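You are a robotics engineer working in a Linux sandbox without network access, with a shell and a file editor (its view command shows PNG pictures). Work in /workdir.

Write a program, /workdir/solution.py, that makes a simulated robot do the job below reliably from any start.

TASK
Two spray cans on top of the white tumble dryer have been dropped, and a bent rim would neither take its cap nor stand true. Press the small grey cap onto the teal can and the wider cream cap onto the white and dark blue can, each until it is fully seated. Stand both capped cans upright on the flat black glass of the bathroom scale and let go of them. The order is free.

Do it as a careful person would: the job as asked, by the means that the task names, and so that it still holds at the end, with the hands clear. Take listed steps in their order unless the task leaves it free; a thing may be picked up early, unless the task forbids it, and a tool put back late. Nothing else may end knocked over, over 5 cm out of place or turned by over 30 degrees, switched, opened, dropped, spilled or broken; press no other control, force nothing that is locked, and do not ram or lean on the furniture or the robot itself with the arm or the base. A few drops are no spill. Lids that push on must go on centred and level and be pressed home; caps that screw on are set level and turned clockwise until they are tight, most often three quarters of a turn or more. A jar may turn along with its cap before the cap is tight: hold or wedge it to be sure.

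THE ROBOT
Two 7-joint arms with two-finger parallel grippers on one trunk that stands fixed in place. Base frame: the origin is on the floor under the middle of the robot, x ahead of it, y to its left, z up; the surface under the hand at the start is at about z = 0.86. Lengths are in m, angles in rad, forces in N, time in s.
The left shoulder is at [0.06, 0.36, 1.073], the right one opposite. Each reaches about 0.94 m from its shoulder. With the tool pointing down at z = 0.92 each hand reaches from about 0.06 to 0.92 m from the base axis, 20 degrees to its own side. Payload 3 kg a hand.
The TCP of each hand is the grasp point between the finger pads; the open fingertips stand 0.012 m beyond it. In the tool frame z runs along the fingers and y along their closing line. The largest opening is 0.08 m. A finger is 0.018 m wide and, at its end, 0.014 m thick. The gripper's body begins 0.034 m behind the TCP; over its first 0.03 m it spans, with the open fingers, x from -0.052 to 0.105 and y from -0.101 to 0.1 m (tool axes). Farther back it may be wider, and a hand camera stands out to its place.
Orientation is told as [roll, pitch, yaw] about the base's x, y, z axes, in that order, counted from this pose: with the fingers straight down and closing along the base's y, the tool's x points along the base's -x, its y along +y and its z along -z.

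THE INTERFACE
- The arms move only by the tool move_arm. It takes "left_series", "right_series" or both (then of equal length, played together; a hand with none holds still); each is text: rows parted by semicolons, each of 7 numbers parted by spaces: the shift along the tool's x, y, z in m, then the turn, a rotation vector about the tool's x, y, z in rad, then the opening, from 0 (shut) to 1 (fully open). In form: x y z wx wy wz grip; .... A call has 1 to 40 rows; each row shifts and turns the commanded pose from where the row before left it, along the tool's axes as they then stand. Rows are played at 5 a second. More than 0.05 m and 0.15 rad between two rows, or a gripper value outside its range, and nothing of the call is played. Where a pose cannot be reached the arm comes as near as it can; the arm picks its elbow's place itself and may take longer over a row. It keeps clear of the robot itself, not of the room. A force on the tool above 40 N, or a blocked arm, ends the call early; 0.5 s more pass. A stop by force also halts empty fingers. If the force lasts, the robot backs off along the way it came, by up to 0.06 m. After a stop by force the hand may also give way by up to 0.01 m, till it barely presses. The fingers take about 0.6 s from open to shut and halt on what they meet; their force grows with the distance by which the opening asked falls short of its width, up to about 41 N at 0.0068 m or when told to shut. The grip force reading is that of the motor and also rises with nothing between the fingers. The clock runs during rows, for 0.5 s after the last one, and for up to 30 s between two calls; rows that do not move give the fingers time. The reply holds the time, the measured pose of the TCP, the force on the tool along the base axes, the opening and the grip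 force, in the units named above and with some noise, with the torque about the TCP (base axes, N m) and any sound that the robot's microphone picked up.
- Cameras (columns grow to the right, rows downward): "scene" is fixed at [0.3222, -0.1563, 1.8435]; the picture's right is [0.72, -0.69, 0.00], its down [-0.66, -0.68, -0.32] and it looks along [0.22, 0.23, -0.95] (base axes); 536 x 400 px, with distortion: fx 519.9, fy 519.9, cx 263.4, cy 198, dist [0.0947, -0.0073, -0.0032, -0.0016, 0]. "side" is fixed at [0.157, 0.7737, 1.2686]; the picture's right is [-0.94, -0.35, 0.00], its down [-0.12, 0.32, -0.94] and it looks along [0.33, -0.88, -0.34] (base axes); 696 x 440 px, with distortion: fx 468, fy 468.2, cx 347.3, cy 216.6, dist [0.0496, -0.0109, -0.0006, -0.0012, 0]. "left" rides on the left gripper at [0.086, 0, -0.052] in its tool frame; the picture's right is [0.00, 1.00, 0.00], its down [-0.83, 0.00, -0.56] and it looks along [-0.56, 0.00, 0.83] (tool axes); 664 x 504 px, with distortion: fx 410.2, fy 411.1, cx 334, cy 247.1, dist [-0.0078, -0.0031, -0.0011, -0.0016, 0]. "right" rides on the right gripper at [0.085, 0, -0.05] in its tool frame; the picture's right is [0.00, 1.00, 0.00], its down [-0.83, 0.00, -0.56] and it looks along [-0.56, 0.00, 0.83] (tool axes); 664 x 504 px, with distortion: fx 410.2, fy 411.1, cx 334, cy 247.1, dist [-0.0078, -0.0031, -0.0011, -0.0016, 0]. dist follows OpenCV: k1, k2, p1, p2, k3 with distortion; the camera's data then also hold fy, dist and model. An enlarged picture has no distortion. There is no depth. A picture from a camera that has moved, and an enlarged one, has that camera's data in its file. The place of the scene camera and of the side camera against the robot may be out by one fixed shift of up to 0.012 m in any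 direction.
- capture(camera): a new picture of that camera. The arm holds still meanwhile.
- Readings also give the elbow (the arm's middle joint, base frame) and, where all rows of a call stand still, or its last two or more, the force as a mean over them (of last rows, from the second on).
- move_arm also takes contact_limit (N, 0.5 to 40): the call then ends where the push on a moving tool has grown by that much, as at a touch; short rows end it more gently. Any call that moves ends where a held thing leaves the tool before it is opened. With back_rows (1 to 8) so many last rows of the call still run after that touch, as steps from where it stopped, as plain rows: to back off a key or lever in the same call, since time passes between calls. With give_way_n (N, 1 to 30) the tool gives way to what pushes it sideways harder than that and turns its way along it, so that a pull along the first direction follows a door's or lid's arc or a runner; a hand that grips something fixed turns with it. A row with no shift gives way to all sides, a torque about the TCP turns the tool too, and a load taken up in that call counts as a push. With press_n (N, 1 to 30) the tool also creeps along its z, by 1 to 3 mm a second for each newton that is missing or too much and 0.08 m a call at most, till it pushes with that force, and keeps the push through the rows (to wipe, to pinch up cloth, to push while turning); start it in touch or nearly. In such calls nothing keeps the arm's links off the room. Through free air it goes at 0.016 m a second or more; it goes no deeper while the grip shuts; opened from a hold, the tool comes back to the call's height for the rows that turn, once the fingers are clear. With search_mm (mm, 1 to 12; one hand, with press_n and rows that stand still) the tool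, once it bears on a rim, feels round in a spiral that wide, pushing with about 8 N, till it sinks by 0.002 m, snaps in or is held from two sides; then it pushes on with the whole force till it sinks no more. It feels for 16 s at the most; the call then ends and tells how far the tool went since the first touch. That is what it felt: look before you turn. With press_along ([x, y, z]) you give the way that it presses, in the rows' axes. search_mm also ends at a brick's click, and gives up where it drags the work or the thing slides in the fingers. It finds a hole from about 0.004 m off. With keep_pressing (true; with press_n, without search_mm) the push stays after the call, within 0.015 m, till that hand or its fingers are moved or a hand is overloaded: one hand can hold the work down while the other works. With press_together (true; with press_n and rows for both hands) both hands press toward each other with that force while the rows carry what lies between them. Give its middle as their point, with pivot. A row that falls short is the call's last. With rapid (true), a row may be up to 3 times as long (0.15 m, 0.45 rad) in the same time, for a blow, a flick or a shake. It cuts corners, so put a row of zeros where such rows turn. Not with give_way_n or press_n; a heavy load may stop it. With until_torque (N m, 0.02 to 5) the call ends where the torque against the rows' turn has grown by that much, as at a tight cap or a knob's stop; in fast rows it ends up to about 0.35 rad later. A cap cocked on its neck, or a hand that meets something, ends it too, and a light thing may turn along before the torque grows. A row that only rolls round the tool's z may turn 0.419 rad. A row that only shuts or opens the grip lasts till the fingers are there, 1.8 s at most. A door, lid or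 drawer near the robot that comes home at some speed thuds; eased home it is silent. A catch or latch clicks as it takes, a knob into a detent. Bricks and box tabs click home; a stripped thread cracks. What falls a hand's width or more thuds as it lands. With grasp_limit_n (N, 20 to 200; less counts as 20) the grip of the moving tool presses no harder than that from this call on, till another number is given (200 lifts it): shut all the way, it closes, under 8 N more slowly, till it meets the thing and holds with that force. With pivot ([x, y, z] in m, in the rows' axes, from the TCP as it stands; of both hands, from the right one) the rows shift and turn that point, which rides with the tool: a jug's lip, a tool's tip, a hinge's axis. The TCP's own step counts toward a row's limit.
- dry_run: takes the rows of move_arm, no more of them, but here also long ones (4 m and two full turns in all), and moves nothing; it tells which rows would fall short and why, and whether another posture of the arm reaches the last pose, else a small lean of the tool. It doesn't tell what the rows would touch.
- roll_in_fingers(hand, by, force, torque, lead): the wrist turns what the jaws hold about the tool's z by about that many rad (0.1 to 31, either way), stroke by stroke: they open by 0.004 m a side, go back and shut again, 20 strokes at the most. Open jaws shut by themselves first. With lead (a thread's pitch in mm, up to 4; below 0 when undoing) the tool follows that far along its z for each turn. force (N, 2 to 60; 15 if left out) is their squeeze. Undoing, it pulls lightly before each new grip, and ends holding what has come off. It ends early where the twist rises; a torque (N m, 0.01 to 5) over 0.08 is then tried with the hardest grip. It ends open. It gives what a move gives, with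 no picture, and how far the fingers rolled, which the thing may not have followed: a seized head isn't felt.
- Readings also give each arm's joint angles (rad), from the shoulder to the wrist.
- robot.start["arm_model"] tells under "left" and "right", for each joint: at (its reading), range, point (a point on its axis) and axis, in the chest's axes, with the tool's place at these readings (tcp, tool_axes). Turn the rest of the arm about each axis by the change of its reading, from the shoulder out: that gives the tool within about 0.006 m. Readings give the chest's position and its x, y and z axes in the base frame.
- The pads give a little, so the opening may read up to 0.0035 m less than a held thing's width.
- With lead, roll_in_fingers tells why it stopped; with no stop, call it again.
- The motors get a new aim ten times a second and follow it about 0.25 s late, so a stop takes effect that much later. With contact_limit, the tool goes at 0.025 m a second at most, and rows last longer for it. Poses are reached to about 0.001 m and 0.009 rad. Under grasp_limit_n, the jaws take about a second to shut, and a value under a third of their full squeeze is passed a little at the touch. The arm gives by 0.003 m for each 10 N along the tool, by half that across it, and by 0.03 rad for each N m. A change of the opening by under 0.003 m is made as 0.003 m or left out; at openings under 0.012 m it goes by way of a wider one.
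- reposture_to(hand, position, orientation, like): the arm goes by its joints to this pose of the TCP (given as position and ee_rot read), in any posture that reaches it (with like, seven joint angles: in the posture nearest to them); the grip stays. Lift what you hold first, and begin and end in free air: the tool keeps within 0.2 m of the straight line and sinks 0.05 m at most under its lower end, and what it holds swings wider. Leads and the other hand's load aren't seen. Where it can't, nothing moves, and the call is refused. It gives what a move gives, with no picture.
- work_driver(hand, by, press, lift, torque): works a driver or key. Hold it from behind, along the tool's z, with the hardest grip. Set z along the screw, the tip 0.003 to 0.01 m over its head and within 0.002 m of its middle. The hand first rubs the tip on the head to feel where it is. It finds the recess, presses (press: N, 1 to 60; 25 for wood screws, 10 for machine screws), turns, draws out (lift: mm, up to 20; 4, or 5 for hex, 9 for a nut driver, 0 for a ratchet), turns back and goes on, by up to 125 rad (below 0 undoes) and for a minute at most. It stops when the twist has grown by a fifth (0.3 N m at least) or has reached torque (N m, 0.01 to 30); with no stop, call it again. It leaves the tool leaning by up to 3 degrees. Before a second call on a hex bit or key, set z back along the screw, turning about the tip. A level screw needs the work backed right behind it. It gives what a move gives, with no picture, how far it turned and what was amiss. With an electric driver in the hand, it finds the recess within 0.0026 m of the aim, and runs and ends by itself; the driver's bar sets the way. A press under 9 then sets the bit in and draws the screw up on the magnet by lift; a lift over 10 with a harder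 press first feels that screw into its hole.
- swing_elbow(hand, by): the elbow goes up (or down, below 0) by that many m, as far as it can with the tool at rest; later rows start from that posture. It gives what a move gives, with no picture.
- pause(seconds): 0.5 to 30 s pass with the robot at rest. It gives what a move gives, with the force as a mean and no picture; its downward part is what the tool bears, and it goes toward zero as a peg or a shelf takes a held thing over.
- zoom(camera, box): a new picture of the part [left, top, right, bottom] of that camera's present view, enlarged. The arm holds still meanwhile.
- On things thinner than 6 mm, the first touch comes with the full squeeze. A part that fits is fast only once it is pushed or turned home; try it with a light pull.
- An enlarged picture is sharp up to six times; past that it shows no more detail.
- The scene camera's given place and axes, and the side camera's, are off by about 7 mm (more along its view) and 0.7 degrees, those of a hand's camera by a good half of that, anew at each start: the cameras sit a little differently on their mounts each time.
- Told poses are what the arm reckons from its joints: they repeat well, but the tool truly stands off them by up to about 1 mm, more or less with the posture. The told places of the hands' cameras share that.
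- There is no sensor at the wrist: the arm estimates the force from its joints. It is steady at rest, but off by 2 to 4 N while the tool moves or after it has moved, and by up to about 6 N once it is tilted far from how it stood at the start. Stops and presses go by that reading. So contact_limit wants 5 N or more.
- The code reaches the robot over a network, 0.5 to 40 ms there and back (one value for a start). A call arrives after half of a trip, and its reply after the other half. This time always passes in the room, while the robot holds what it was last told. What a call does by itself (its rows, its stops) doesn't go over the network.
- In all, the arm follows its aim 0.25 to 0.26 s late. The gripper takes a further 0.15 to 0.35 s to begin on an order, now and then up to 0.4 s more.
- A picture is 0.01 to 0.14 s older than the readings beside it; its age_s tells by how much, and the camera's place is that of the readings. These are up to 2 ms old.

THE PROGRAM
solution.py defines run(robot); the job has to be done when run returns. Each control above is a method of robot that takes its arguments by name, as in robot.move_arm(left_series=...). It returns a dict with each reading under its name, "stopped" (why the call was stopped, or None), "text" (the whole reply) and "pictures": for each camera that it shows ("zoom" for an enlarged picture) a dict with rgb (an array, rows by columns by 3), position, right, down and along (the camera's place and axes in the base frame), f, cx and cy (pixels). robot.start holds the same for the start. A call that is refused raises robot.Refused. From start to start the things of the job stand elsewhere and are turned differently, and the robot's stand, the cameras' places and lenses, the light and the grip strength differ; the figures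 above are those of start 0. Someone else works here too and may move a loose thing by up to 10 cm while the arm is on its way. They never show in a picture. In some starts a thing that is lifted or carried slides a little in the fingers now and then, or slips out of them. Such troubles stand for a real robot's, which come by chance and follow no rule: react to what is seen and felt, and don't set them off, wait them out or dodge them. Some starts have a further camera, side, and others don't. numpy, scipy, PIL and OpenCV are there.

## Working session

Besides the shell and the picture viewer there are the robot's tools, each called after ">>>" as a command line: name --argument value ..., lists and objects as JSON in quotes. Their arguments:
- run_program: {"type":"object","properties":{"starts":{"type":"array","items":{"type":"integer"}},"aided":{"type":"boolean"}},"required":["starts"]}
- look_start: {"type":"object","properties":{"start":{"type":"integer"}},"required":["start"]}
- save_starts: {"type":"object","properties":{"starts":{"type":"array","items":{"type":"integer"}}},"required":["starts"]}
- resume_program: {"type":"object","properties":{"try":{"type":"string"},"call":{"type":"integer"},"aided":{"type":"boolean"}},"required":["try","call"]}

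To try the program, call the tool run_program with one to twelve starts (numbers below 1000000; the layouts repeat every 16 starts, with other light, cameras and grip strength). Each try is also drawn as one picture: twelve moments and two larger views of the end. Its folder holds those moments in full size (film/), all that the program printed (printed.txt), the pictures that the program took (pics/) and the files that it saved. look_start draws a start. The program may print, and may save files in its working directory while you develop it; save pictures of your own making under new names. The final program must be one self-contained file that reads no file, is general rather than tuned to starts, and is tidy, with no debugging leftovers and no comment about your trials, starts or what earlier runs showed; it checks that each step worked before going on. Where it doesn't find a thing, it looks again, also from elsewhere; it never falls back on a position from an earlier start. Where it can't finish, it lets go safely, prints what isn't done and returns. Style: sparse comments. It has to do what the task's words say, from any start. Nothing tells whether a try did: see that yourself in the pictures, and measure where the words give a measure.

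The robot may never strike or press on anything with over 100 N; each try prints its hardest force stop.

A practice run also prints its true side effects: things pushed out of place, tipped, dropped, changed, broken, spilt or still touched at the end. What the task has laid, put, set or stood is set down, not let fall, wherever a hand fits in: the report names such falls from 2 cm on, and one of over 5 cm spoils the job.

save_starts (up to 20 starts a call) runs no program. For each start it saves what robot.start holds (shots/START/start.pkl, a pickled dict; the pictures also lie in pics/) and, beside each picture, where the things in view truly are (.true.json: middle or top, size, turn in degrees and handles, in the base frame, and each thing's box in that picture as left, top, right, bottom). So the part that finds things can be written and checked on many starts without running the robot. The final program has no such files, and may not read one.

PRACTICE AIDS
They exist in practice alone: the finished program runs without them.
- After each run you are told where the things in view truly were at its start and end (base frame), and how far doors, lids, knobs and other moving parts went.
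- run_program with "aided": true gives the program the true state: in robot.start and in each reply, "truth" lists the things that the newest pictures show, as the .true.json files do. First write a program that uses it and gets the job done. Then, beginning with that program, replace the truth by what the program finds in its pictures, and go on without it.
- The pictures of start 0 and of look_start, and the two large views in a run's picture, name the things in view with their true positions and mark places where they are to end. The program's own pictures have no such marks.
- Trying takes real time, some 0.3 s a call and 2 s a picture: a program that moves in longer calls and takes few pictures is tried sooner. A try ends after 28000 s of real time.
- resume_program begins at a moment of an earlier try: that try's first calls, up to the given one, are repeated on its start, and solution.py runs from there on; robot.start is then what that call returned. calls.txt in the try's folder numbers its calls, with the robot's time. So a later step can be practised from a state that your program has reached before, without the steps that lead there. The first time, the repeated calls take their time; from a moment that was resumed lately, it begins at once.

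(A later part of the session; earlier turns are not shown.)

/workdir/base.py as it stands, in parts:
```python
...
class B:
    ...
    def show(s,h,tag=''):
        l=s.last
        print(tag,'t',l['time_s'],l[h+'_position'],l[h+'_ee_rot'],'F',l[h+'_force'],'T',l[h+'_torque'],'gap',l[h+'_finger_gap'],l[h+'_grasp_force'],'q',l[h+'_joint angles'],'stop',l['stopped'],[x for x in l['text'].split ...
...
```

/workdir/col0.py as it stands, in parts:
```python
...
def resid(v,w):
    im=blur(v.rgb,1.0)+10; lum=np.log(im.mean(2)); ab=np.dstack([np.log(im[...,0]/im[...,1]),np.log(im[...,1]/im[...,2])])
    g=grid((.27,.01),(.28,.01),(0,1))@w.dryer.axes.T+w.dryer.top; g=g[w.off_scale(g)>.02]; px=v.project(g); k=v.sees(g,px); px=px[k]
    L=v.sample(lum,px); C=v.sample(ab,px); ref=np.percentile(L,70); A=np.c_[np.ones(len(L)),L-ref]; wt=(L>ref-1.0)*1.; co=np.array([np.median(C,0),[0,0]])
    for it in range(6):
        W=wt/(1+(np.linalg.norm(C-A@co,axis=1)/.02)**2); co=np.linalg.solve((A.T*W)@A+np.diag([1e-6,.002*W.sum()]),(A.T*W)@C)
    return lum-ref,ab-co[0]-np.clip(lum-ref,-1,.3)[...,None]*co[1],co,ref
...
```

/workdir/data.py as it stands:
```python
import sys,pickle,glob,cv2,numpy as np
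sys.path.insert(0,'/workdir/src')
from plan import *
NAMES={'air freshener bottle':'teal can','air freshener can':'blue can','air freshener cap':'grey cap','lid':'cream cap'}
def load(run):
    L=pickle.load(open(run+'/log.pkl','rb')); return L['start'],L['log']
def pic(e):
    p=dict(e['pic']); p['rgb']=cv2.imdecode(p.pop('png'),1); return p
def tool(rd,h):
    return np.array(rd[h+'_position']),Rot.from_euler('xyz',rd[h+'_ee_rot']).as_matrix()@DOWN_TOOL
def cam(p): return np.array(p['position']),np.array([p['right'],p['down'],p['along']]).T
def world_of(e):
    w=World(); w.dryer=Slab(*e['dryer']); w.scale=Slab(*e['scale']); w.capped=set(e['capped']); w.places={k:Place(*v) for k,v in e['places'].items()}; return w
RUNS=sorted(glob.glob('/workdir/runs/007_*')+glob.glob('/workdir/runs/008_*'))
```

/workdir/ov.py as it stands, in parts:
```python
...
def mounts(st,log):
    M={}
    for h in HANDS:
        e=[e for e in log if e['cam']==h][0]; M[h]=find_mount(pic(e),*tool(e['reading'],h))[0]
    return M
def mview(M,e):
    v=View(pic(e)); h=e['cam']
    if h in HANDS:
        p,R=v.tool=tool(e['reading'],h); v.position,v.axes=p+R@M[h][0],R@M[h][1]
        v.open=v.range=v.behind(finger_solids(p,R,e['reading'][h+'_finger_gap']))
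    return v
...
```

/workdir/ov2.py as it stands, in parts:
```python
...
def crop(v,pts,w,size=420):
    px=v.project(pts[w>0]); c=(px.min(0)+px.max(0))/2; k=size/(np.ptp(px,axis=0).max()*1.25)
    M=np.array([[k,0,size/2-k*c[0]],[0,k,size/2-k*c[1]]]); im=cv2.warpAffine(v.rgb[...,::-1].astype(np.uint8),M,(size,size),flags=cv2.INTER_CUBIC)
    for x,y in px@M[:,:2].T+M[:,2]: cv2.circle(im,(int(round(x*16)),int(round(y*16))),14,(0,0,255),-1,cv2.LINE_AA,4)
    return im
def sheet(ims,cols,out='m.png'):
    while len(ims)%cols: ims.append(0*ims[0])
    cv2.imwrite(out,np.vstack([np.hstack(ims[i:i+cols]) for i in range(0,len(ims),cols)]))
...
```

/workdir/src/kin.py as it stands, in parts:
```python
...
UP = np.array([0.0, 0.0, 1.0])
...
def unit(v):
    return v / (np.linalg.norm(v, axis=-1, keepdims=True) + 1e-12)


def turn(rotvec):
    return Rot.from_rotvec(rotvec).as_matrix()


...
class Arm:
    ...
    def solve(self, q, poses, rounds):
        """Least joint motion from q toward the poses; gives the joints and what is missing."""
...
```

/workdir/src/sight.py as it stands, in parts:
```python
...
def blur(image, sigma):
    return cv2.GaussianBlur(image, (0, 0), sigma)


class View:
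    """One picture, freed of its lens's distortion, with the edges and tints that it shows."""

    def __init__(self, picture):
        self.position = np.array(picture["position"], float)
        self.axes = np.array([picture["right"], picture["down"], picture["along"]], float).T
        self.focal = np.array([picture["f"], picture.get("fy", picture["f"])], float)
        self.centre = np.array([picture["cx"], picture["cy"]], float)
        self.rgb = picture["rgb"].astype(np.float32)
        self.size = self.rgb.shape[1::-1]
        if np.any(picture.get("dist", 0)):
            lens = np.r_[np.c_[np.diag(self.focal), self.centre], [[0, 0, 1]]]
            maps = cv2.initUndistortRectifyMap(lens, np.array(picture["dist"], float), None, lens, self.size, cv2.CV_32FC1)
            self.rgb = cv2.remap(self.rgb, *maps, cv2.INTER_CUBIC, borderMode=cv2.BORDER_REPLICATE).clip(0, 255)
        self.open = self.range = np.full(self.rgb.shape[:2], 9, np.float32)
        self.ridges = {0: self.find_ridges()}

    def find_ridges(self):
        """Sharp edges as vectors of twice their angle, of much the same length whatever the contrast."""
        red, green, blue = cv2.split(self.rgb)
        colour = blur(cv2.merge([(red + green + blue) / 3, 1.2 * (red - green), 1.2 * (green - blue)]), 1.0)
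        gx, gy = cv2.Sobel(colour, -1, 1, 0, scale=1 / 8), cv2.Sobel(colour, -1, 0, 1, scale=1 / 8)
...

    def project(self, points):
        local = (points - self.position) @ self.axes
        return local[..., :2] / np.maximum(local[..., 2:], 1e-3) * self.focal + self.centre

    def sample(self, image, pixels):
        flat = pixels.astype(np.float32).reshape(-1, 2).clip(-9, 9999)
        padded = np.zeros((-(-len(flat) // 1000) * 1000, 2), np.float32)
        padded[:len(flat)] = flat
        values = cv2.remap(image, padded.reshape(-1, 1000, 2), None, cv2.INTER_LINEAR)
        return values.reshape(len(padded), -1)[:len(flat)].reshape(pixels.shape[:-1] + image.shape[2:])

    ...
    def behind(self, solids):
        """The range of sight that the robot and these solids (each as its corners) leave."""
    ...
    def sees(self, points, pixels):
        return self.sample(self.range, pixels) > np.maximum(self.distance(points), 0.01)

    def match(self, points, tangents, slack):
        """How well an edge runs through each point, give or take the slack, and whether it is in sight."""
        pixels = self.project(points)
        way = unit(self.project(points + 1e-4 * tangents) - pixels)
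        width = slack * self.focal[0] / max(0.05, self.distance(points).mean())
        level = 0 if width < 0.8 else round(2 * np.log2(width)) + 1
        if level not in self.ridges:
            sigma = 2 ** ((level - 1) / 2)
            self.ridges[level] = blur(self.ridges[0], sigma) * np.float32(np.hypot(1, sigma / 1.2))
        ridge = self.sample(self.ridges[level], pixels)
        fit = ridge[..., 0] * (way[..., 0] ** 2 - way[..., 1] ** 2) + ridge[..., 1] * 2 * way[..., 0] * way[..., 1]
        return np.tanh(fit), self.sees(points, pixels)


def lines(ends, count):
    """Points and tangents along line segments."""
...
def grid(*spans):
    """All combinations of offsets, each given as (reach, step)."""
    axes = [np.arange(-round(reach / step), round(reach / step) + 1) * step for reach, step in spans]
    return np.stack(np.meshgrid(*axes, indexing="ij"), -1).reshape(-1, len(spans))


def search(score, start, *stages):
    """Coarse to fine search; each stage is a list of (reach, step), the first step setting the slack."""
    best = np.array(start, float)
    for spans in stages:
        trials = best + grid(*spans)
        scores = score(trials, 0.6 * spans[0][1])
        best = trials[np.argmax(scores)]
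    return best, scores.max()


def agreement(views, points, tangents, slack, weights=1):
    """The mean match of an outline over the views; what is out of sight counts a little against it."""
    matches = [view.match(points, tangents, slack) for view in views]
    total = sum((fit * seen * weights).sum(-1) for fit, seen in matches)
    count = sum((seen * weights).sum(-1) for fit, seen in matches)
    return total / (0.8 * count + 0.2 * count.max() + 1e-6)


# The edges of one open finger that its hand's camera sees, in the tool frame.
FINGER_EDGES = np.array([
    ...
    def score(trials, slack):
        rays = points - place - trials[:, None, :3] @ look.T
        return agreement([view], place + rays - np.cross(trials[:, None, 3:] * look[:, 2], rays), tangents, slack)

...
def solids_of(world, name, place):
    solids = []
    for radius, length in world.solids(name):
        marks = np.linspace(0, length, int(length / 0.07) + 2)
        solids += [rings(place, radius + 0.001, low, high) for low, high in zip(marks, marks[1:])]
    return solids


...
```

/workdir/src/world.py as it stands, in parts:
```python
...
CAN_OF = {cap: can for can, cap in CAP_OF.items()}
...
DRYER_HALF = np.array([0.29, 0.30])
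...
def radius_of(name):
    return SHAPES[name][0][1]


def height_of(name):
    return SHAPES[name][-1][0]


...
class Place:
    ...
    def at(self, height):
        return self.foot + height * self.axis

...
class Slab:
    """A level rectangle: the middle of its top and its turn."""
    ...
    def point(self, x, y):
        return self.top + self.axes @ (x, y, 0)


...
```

View /workdir/m.png

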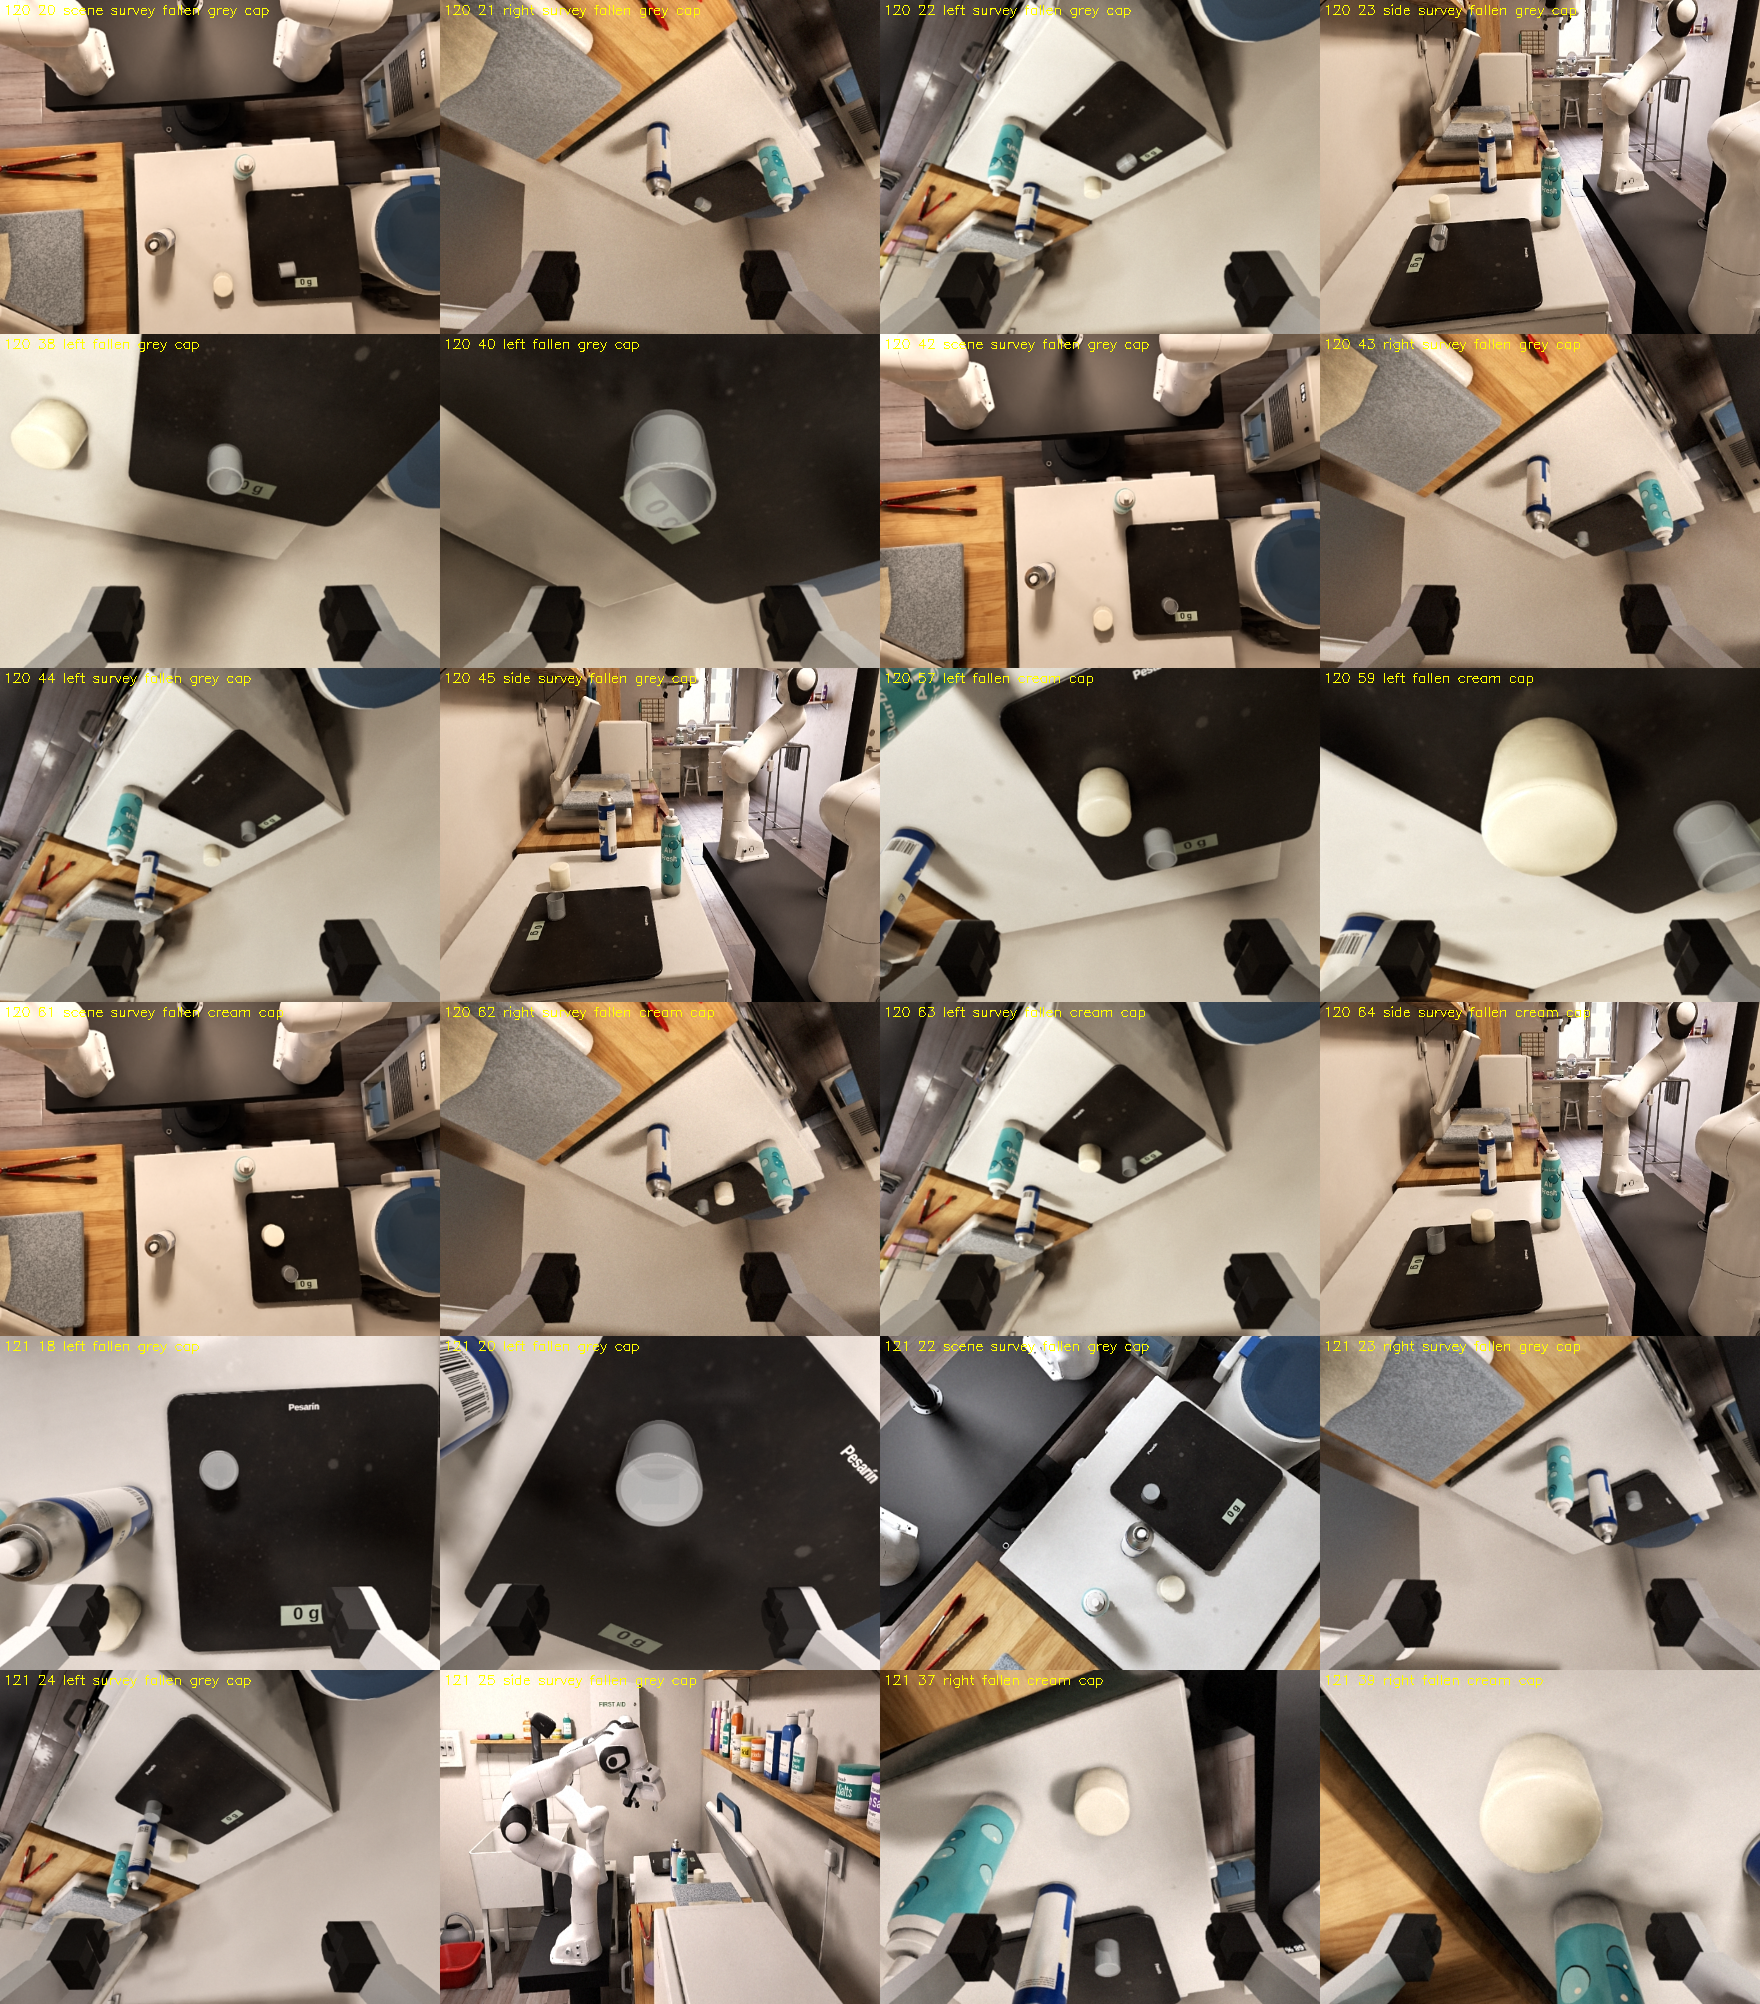

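```bash
cd /workdir && cat >> data.py <<'E'
RUNS2=sorted(glob.glob('/workdir/runs/012_*'))
E
cat > col1.py <<'E'
from col0 import *
np.set_printoptions(precision=2,suppress=True,linewidth=200)
for r in RUNS+RUNS2:
    st,log=load(r); M=mounts(st,log); w=world_of(log[5])
    for e in log[1:3]:
        v=mview(M,e); L,C,co,ref=resid(v,w); o=[]
        for n,pl in sorted(w.places.items()):
            v.range=v.behind([s for m,q in w.places.items() if m!=n for s in solids_of(w,m,q)])
            side=unit(np.cross(UP,pl.foot-v.position))
            hs=np.linspace(.2,.8,4)*height_of(n) if n in CAN_OF else np.linspace(.03,.14,12)
            pts=np.array([pl.at(h)+s*side*radius_of(n) for h in hs for s in(-.5,0,.5)]); px=v.project(pts); k=v.sees(pts,px)
            if k.mean()<.5: o.append('%s ---'%n[0]); continue
            a=np.c_[v.sample(L,px[k]),v.sample(C,px[k])]
            o.append('%s %s'%(n[0],np.median(a,0) if n!='blue can' else np.percentile(a,15,axis=0)))
        print(r[-3:],e['cam'][0],*o)
E
OMP_NUM_THREADS=1 python3 col1.py
```

```text
100 r b [-1.33 -0.51 -0.77] c --- g [-0.14 -0.05 -0.06] t [-0.17 -0.5  -0.08]
100 l b [-0.92 -0.34 -0.55] c [-0.04  0.01  0.06] g [-0.25 -0.06 -0.04] t [-0.35 -0.57 -0.07]
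101 r b [-0.38 -0.05 -0.1 ] c [-0.05  0.02  0.08] g [-0.31 -0.05 -0.04] t [-0.42 -0.62 -0.09]
101 l b [-0.47 -0.04 -0.1 ] c [-0.04  0.02  0.08] g [-0.36 -0.06 -0.04] t [-0.61 -0.61 -0.08]
102 r b [-1.14 -0.47 -0.69] c [0.04 0.02 0.05] g [-0.25 -0.05 -0.04] t [-0.37 -0.59 -0.09]
102 l b [-0.52 -0.06 -0.13] c [-0.02  0.01  0.06] g [-0.34 -0.05 -0.03] t [-0.44 -0.58 -0.07]
103 r b [-0.38 -0.   -0.04] c [-0.05  0.02  0.07] g [-0.27 -0.06 -0.05] t [-0.38 -0.58 -0.1 ]
103 l b --- c [-0.19  0.02  0.09] g [-0.37 -0.05 -0.04] t [-0.63 -0.62 -0.09]
t96 r b [-1.55 -0.47 -0.86] c [-0.19  0.03  0.1 ] g [-0.36 -0.05 -0.05] t [-0.53 -0.61 -0.1 ]
t96 l b [-1.31 -0.54 -0.74] c [-0.02  0.01  0.08] g [-0.43 -0.06 -0.04] t [-0.72 -0.69 -0.1 ]
t97 r b [-0.42 -0.02 -0.08] c [-0.02  0.02  0.06] g [-0.23 -0.06 -0.05] t [-0.3  -0.59 -0.09]
t97 l b [-0.41 -0.08 -0.16] c [-0.01  0.01  0.06] g [-0.24 -0.06 -0.04] t [-0.43 -0.62 -0.08]
t98 r b [-0.3 -0.  -0. ] c [-0.23  0.02  0.09] g [-0.28 -0.05 -0.04] t [-0.36 -0.56 -0.08]
t98 l b [-0.77 -0.16 -0.33] c [-0.49  0.03  0.12] g [-0.29 -0.04 -0.04] t [-0.55 -0.62 -0.09]
t99 r b [-1.58 -0.57 -0.84] c [-0.05  0.02  0.08] g [-0.39 -0.04 -0.03] t [-0.49 -0.6  -0.09]
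t99 l b [-0.46 -0.05 -0.12] c [-0.24  0.03  0.12] g [-0.47 -0.04 -0.02] t [-0.6  -0.59 -0.08]
104 r b [-1.42 -0.55 -0.82] c --- g [-0.31 -0.05 -0.05] t [-0.59 -0.63 -0.14]
104 l b [-1.29 -0.45 -0.68] c [-0.05  0.02  0.08] g --- t [-0.75 -0.64 -0.1 ]
105 r b [-0.63 -0.08 -0.22] c --- g [-0.27 -0.07 -0.06] t [-0.49 -0.64 -0.11]
105 l b [-1.87 -0.32 -0.74] c [-0.61  0.04  0.11] g [-0.34 -0.06 -0.04] t [-0.48 -0.64 -0.1 ]
106 r b [-1.36 -0.56 -0.78] c [ 0.   -0.01 -0.01] g [-0.21 -0.01 -0.03] t [-0.39 -0.56 -0.08]
106 l b [-0.75 -0.1  -0.23] c [-0.01  0.01  0.05] g [-0.3  -0.05 -0.03] t [-0.67 -0.68 -0.11]
107 r b [-0.39 -0.   -0.01] c [-0.1   0.02  0.08] g [-0.27 -0.05 -0.05] t [-0.45 -0.58 -0.1 ]
107 l b [-0.59 -0.01 -0.06] c [-0.04  0.02  0.07] g [-0.35 -0.05 -0.03] t [-0.49 -0.6  -0.06]
108 r b [-1.4  -0.53 -0.71] c [ 0.06 -0.01  0.04] g [-0.24 -0.05 -0.04] t [-0.56 -0.6  -0.08]
108 l b [-1.61 -0.52 -0.73] c [-0.12  0.02  0.09] g [-0.33 -0.05 -0.03] t [-0.69 -0.58 -0.07]
109 r b [-1.29 -0.62 -0.88] c [-0.    0.02  0.06] g [-0.17 -0.05 -0.05] t [-0.33 -0.58 -0.11]
109 l b [-0.97 -0.6  -0.77] c [-0.07  0.01  0.08] g --- t [-0.59 -0.66 -0.1 ]
110 r b [-1.54 -0.61 -0.87] c [0.07 0.   0.04] g [-0.22 -0.05 -0.05] t [-0.55 -0.67 -0.13]
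110 l b [-0.6  -0.09 -0.18] c [0.04 0.01 0.05] g --- t [-0.63 -0.62 -0.1 ]
111 r b [-1.39 -0.65 -0.84] c [-0.09  0.02  0.09] g [-0.2  -0.05 -0.04] t [-0.47 -0.62 -0.12]
111 l b [-1.64 -0.56 -0.76] c [-0.12  0.02  0.11] g [-0.42 -0.06 -0.03] t [-0.48 -0.58 -0.08]
120 r b [-1.21 -0.45 -0.7 ] c --- g [-1.56  0.02  0.  ] t [-0.53 -0.6  -0.11]
120 l b [-0.55 -0.1  -0.2 ] c [-0.04  0.01  0.07] g [-1.58  0.03 -0.03] t [-0.62 -0.64 -0.09]
121 r b [-0.55 -0.05 -0.15] c --- t [-0.4  -0.59 -0.07]
121 l b [-1.87 -0.38 -0.81] c [-0.41  0.03  0.11] t [-0.46 -0.61 -0.08]
122 r b [-1.75 -0.57 -0.83] c [0.05 0.01 0.06] g [-0.05  0.    0.  ] t [-0.42 -0.63 -0.13]
122 l b [-0.72 -0.08 -0.18] c [-0.04  0.02  0.08] g [ 0.02 -0.   -0.  ] t [-0.73 -0.7  -0.1 ]Traceback (most recent call last):
  File "/workdir/col1.py", line 4, in <module>
    st,log=load(r); M=mounts(st,log); w=world_of(log[5])
                                                 ~~~^^^
IndexError: list index out of range
```

```bash
cd /workdir && cat > v2.py <<'E'
from ov2 import *
ims=[]
for s,k in ((120,1),(121,2),(122,2),(122,1)):
    st,log=load(f'runs/012_start{s}'); M=mounts(st,log); w=world_of(log[5])
    v=mview(M,log[k])
    c=np.array([(-1,-1),(1,-1),(1,1),(-1,1)])
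    for slab,half in ((w.scale,(.15,.15)),(w.dryer,DRYER_HALF)):
        P=np.array([slab.point(*(a*half)) for a in c]); pts,t=lines(np.stack([P,np.roll(P,1,0)],1),10)
        ims.append(crop(v,pts,np.ones(len(pts)),500))
sheet(ims,4)
E
OMP_NUM_THREADS=1 python3 v2.py
```

```text
(no output)
```

View /workdir/m.png

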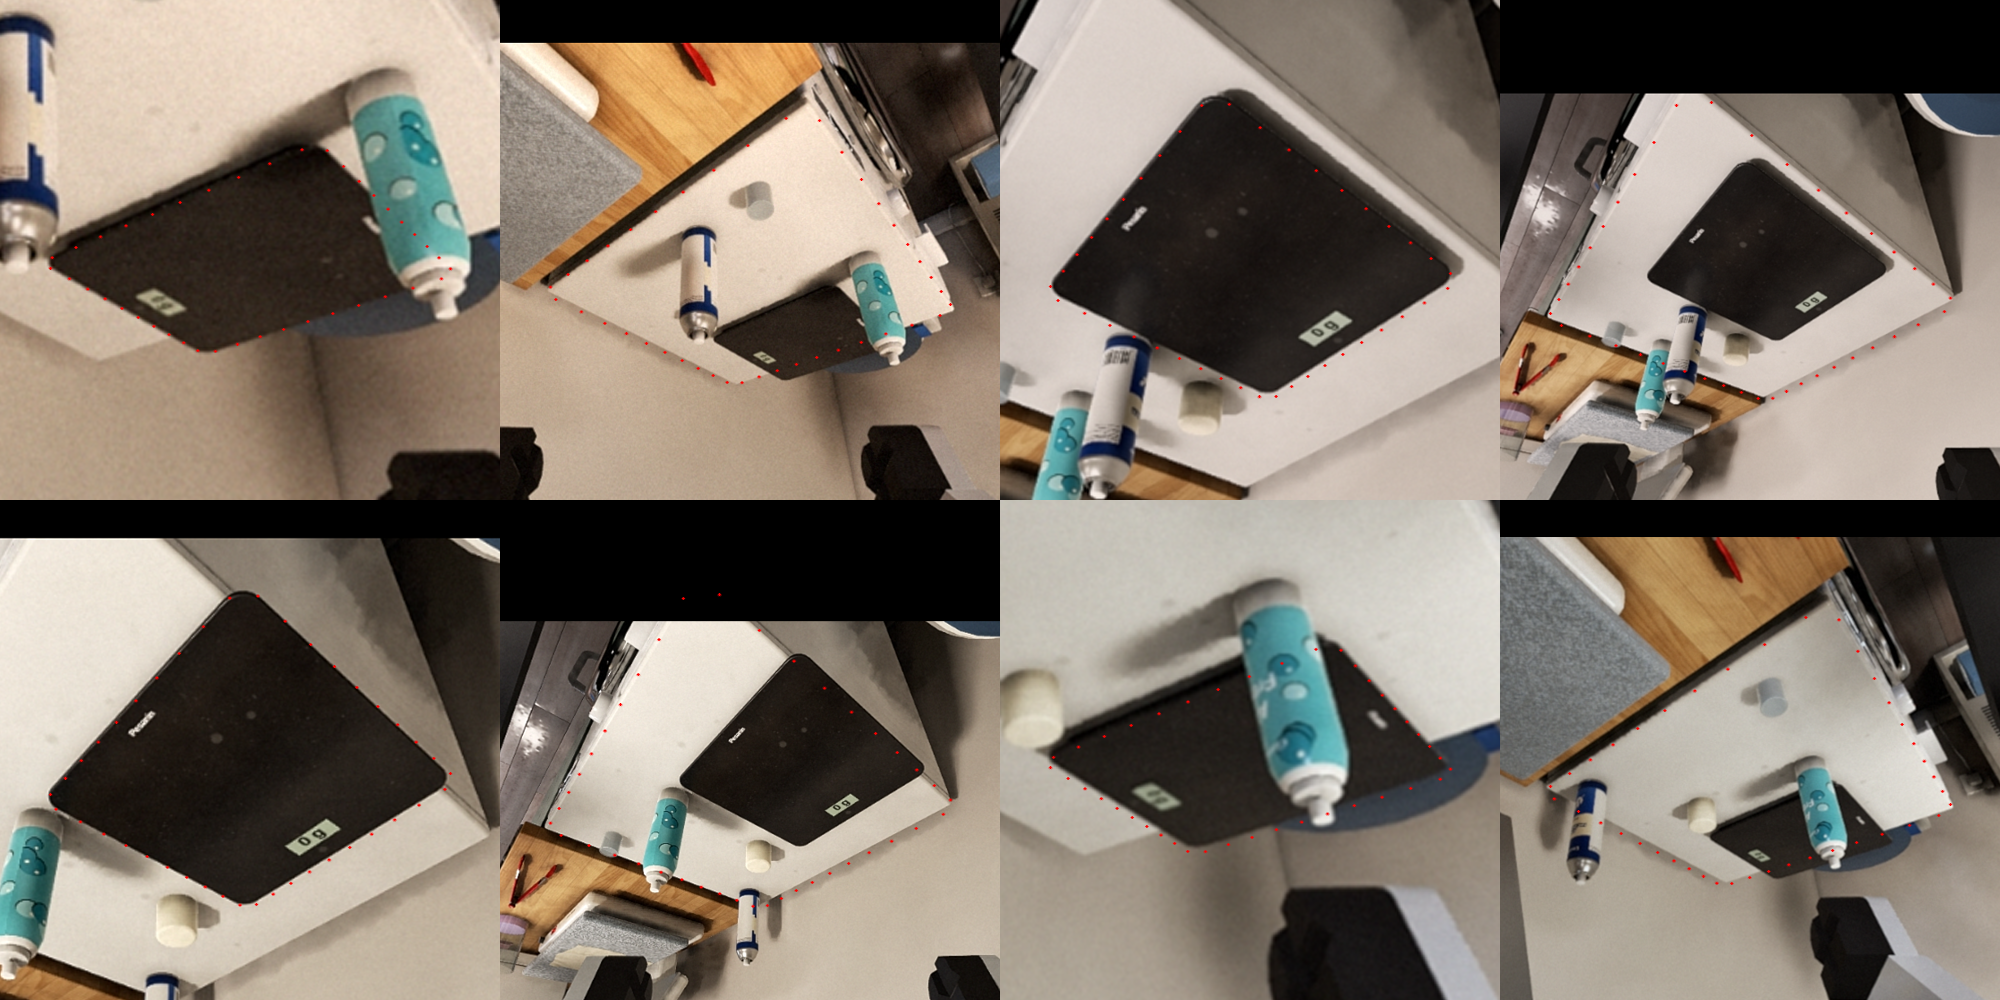

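```bash
cd /workdir && python3 - <<'E'
s=open('src/sight.py').read()
s=s.replace('''        self.ridges = {0: self.find_ridges()}
''','''        self.ridges = {0: self.find_ridges()}
        self.smooth = blur(self.rgb, 1.0) + 10
        self.light = np.log(self.smooth.mean(2) / np.percentile(self.smooth.mean(2), 85)).astype(np.float32)
        self.white = ramp(self.light, -1.3, -0.6)
        self.likeness = {}
''')
s=s.replace('''class View:''','''def ramp(value, low, high):
    return np.clip((value - low) / (high - low), 0, 1).astype(np.float32)


class View:''')
s=s.replace('''    def project(self, points):''','''    def balance(self, points):
        """Rates each pixel's likeness to each thing, by its tint against the white top that holds the points."""
        pixels = self.project(points)
        pixels = pixels[self.sees(points, pixels)]
        if len(pixels) < 150:
            return
        tint = -np.diff(np.log(self.smooth), axis=2)
        light = self.light - np.percentile(self.sample(self.light, pixels), 70)
        terms = np.c_[np.ones(len(pixels)), self.sample(light.astype(np.float32), pixels)]
        tints = self.sample(tint, pixels)
        cast = np.array([np.median(tints, 0), (0, 0)])
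        for _ in range(6):
            weight = (terms[:, 1] > -1) / (1 + (np.linalg.norm(tints - terms @ cast, axis=1) / 0.02) ** 2)
            cast = np.linalg.solve(terms.T * weight @ terms + np.diag([1e-6, 0.002 * weight.sum()]), terms.T * weight @ tints)
        red, yellow = np.moveaxis(tint - cast[0] - light.clip(-1, 0.3)[..., None] * cast[1], 2, 0)
        pale = ramp(np.hypot(red, yellow), 0.25, 0.17)
        self.likeness = {
            "teal can": ramp(-red, 0.2, 0.4) * ramp(yellow - 0.6 * red, 0, 0.12),
            "blue can": ramp(-yellow, 0.2, 0.45) * ramp(-red, 0.1, 0.25),
            "cream cap": pale * ramp(yellow - red, 0.01, 0.04) * ramp(yellow, 0.015, 0.05) * ramp(light, -1.1, -0.7),
            "grey cap": pale * ramp(-red - yellow, 0.025, 0.07) * ramp(light, -1.0, -0.7),
            "grey on black": pale * ramp(light, -1.4, -1.1) * ramp(light, -0.1, -0.3)}

    def project(self, points):''')
s=s.replace('''        scores = score(trials, 0.6 * spans[0][1])
''','''        scores = np.concatenate([score(trials[k:k + 1500], 0.6 * spans[0][1]) for k in range(0, len(trials), 1500)])
''')
old=s[s.index('def agreement('):s.index('# The edges of one open finger')]
s=s.replace(old,'''def pooled(samples, weights=1):
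    """The mean of (values, in sight) pairs; what is out of sight counts a little against it."""
    total = sum((value * seen * weights).sum(-1) for value, seen in samples)
    count = sum((0.85 * seen * weights + 0.15 * weights).sum(-1) for _, seen in samples)
    return total / (count + 1e-9)


def agreement(views, points, tangents, slack, weights=1):
    return pooled([view.match(points, tangents, slack) for view in views], weights)


def shade(views, points):
    return pooled([view.read(view.white, points) for view in views])


''')
s=s.replace('''    def match(self, points, tangents, slack):''','''    def read(self, image, points):
        pixels = self.project(points)
        return self.sample(image, pixels), self.sees(points, pixels)

    def match(self, points, tangents, slack):''')
s+='''

def find_slab(views, half, height, contrast, start, spans):
    """A level rectangle, lighter (contrast 1) or darker (-1) than what is round it; and how well its edges show."""
    corners = np.array([(1, 1, 0), (-1, 1, 0), (-1, -1, 0), (1, -1, 0)]) * (*half, 0)
    edge, along = lines(np.stack([corners, np.roll(corners, -1, 0)], 1), 10)
    margin = 0.025 * np.cross(along, UP)
    inner = np.r_[(edge - margin)[::2], grid((0.4, 0.4), (0.4, 0.4), (0, 1)) * (*half, 0)]

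    def placed(trials, points):
        centres = np.c_[trials[:, :2], np.full(len(trials), height)]
        return centres[:, None] + points @ turn(-trials[:, 2:] * UP)

    def by_shade(trials, _):
        lighter = [[(contrast * (2 * value - 1), seen) for value, seen in (view.read(view.white, placed(trials, points)) for view in views)]
                   for points in (inner, (edge + margin)[::2])]
        return pooled(lighter[0]) - 0.7 * pooled(lighter[1])

    def by_edges(trials, slack):
        return agreement(views, placed(trials, edge), along @ turn(-trials[:, 2:] * UP), slack)

    best, _ = search(by_shade, start, spans)
    best, quality = search(by_edges, best, [(0.036, 0.006)] * 2 + [(0.12, 0.02)], [(0.008, 0.004)] * 2 + [(0.02, 0.01)])
    return Slab((*best[:2], height), best[2]), quality
'''
open('src/sight.py','w').write(s)
E
cat > ev2.py <<'E'
from ov2 import *
import time
np.set_printoptions(precision=1,suppress=True,linewidth=200)
for r in RUNS+RUNS2:
    st,log=load(r); M=mounts(st,log); w=world_of(log[4])
    V=[mview(M,e) for e in log[1:3]]; t=time.process_time()
    sc,q=find_slab(V,(.15,.15),.874,-1,(.6,.1,0),[(.32,.02),(.5,.02),(.78,.13)])
    for v in V: v.range=v.behind([np.array([sc.point(x,y) for x in(-.15,.15) for y in(-.15,.15)])+.05*UP*0])
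    d,q2=find_slab(V,DRYER_HALF,.85,1,(.6,.1,0),[(.24,.02),(.3,.02),(.3,.06)])
    print(r[-3:],(sc.top-w.scale.top)[:2]*1000,'%.1f q %.2f |'%(np.degrees(sc.yaw-w.scale.yaw),q),(d.top-w.dryer.top)[:2]*1000,'%.1f q %.2f'%(np.degrees(d.yaw),q2),'%.1fs'%(time.process_time()-t))
E
OMP_NUM_THREADS=1 python3 ev2.py
```

```text
100 [3. 0.] 0.6 q 0.56 | [-206. -312.] 0.6 q 0.18 0.4s
101 [-2.  6.] 0.0 q 0.46 | [-164.    0.] 0.0 q 0.30 0.5s
102 [-1.  6.] 0.0 q 0.43 | [-158. -130.] 0.0 q 0.13 0.5s
103 [-2. -4.] 0.0 q 0.47 | [-166. -174.] -0.6 q 0.10 0.4s
t96 [-4.  0.] 0.0 q 0.50 | [-16.   2.] 0.6 q 0.49 0.5s
t97 [3. 2.] 0.0 q 0.55 | [-204. -310.] 0.0 q 0.11 0.4s
t98 [1. 4.] 0.0 q 0.43 | [-16.   0.] 0.0 q 0.37 0.5s
t99 [9. 8.] -0.6 q 0.38 | [-2.  2.] -0.6 q 0.27 0.4s
104 [-2. -2.] -0.6 q 0.54 | [-16.  -2.] 0.0 q 0.50 0.5s
105 [-2.  0.] 0.0 q 0.51 | [-12.  -2.] 0.0 q 0.55 0.4s
106 [-4.  0.] 0.0 q 0.40 | [-116. -268.] -1.1 q 0.12 0.5s
107 [-7. 14.] 0.0 q 0.45 | [-14.   2.] 0.6 q 0.40 0.4s
108 [-2. -6.] 0.0 q 0.51 | [-16.  -2.] 0.0 q 0.53 0.4s
109 [-4.  4.] 0.6 q 0.50 | [-212.    0.] 0.0 q 0.29 0.4s
110 [0. 2.] 0.0 q 0.40 | [ -22. -148.] 4.0 q 0.18 0.4s
111 [-4.  2.] 0.0 q 0.54 | [-110.   -2.] 0.0 q 0.37 0.5s
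120 [-2.  0.] 0.0 q 0.53 | [-10.   2.] 0.6 q 0.46 0.5s
121 [-4. 18.] 0.0 q 0.29 | [-134. -310.] -10.9 q 0.07 0.5s
122 [-2. -2.] -0.6 q 0.51 | [-18.  -4.] 0.0 q 0.40 0.5sTraceback (most recent call last):
  File "/workdir/ev2.py", line 5, in <module>
    st,log=load(r); M=mounts(st,log); w=world_of(log[4])
                                                 ~~~^^^
IndexError: list index out of range
```

```bash
cd /workdir && sed -i "s/^RUNS2=.*/RUNS2=sorted(glob.glob('\/workdir\/runs\/012_start12[012]'))/" data.py && cat > v3.py <<'E'
from ov2 import *
ims=[]
for s,k in ((120,1),(120,2),(121,1),(122,2),(122,1),(122,0)):
    st,log=load(f'runs/012_start{s}'); M=mounts(st,log); w=world_of(log[5])
    v=mview(M,log[k]); a=np.arange(-.36,.36,.0012); X,Y=np.meshgrid(a,a,indexing='ij')
    P=w.dryer.top+np.dstack([-X,-Y,0*X]); im=v.sample(v.rgb,v.project(P))[...,::-1].astype(np.uint8).copy()
    for x in np.linspace(-.29,.29,12):
        for y in np.linspace(-.3,.3,12):
            if abs(x)>.289 or abs(y)>.299: cv2.circle(im,(int((y+.36)/.0012),int((x+.36)/.0012)),1,(0,0,255),-1)
    ims.append(im)
sheet(ims,3)
E
OMP_NUM_THREADS=1 python3 v3.py
```

```text
(no output)
```

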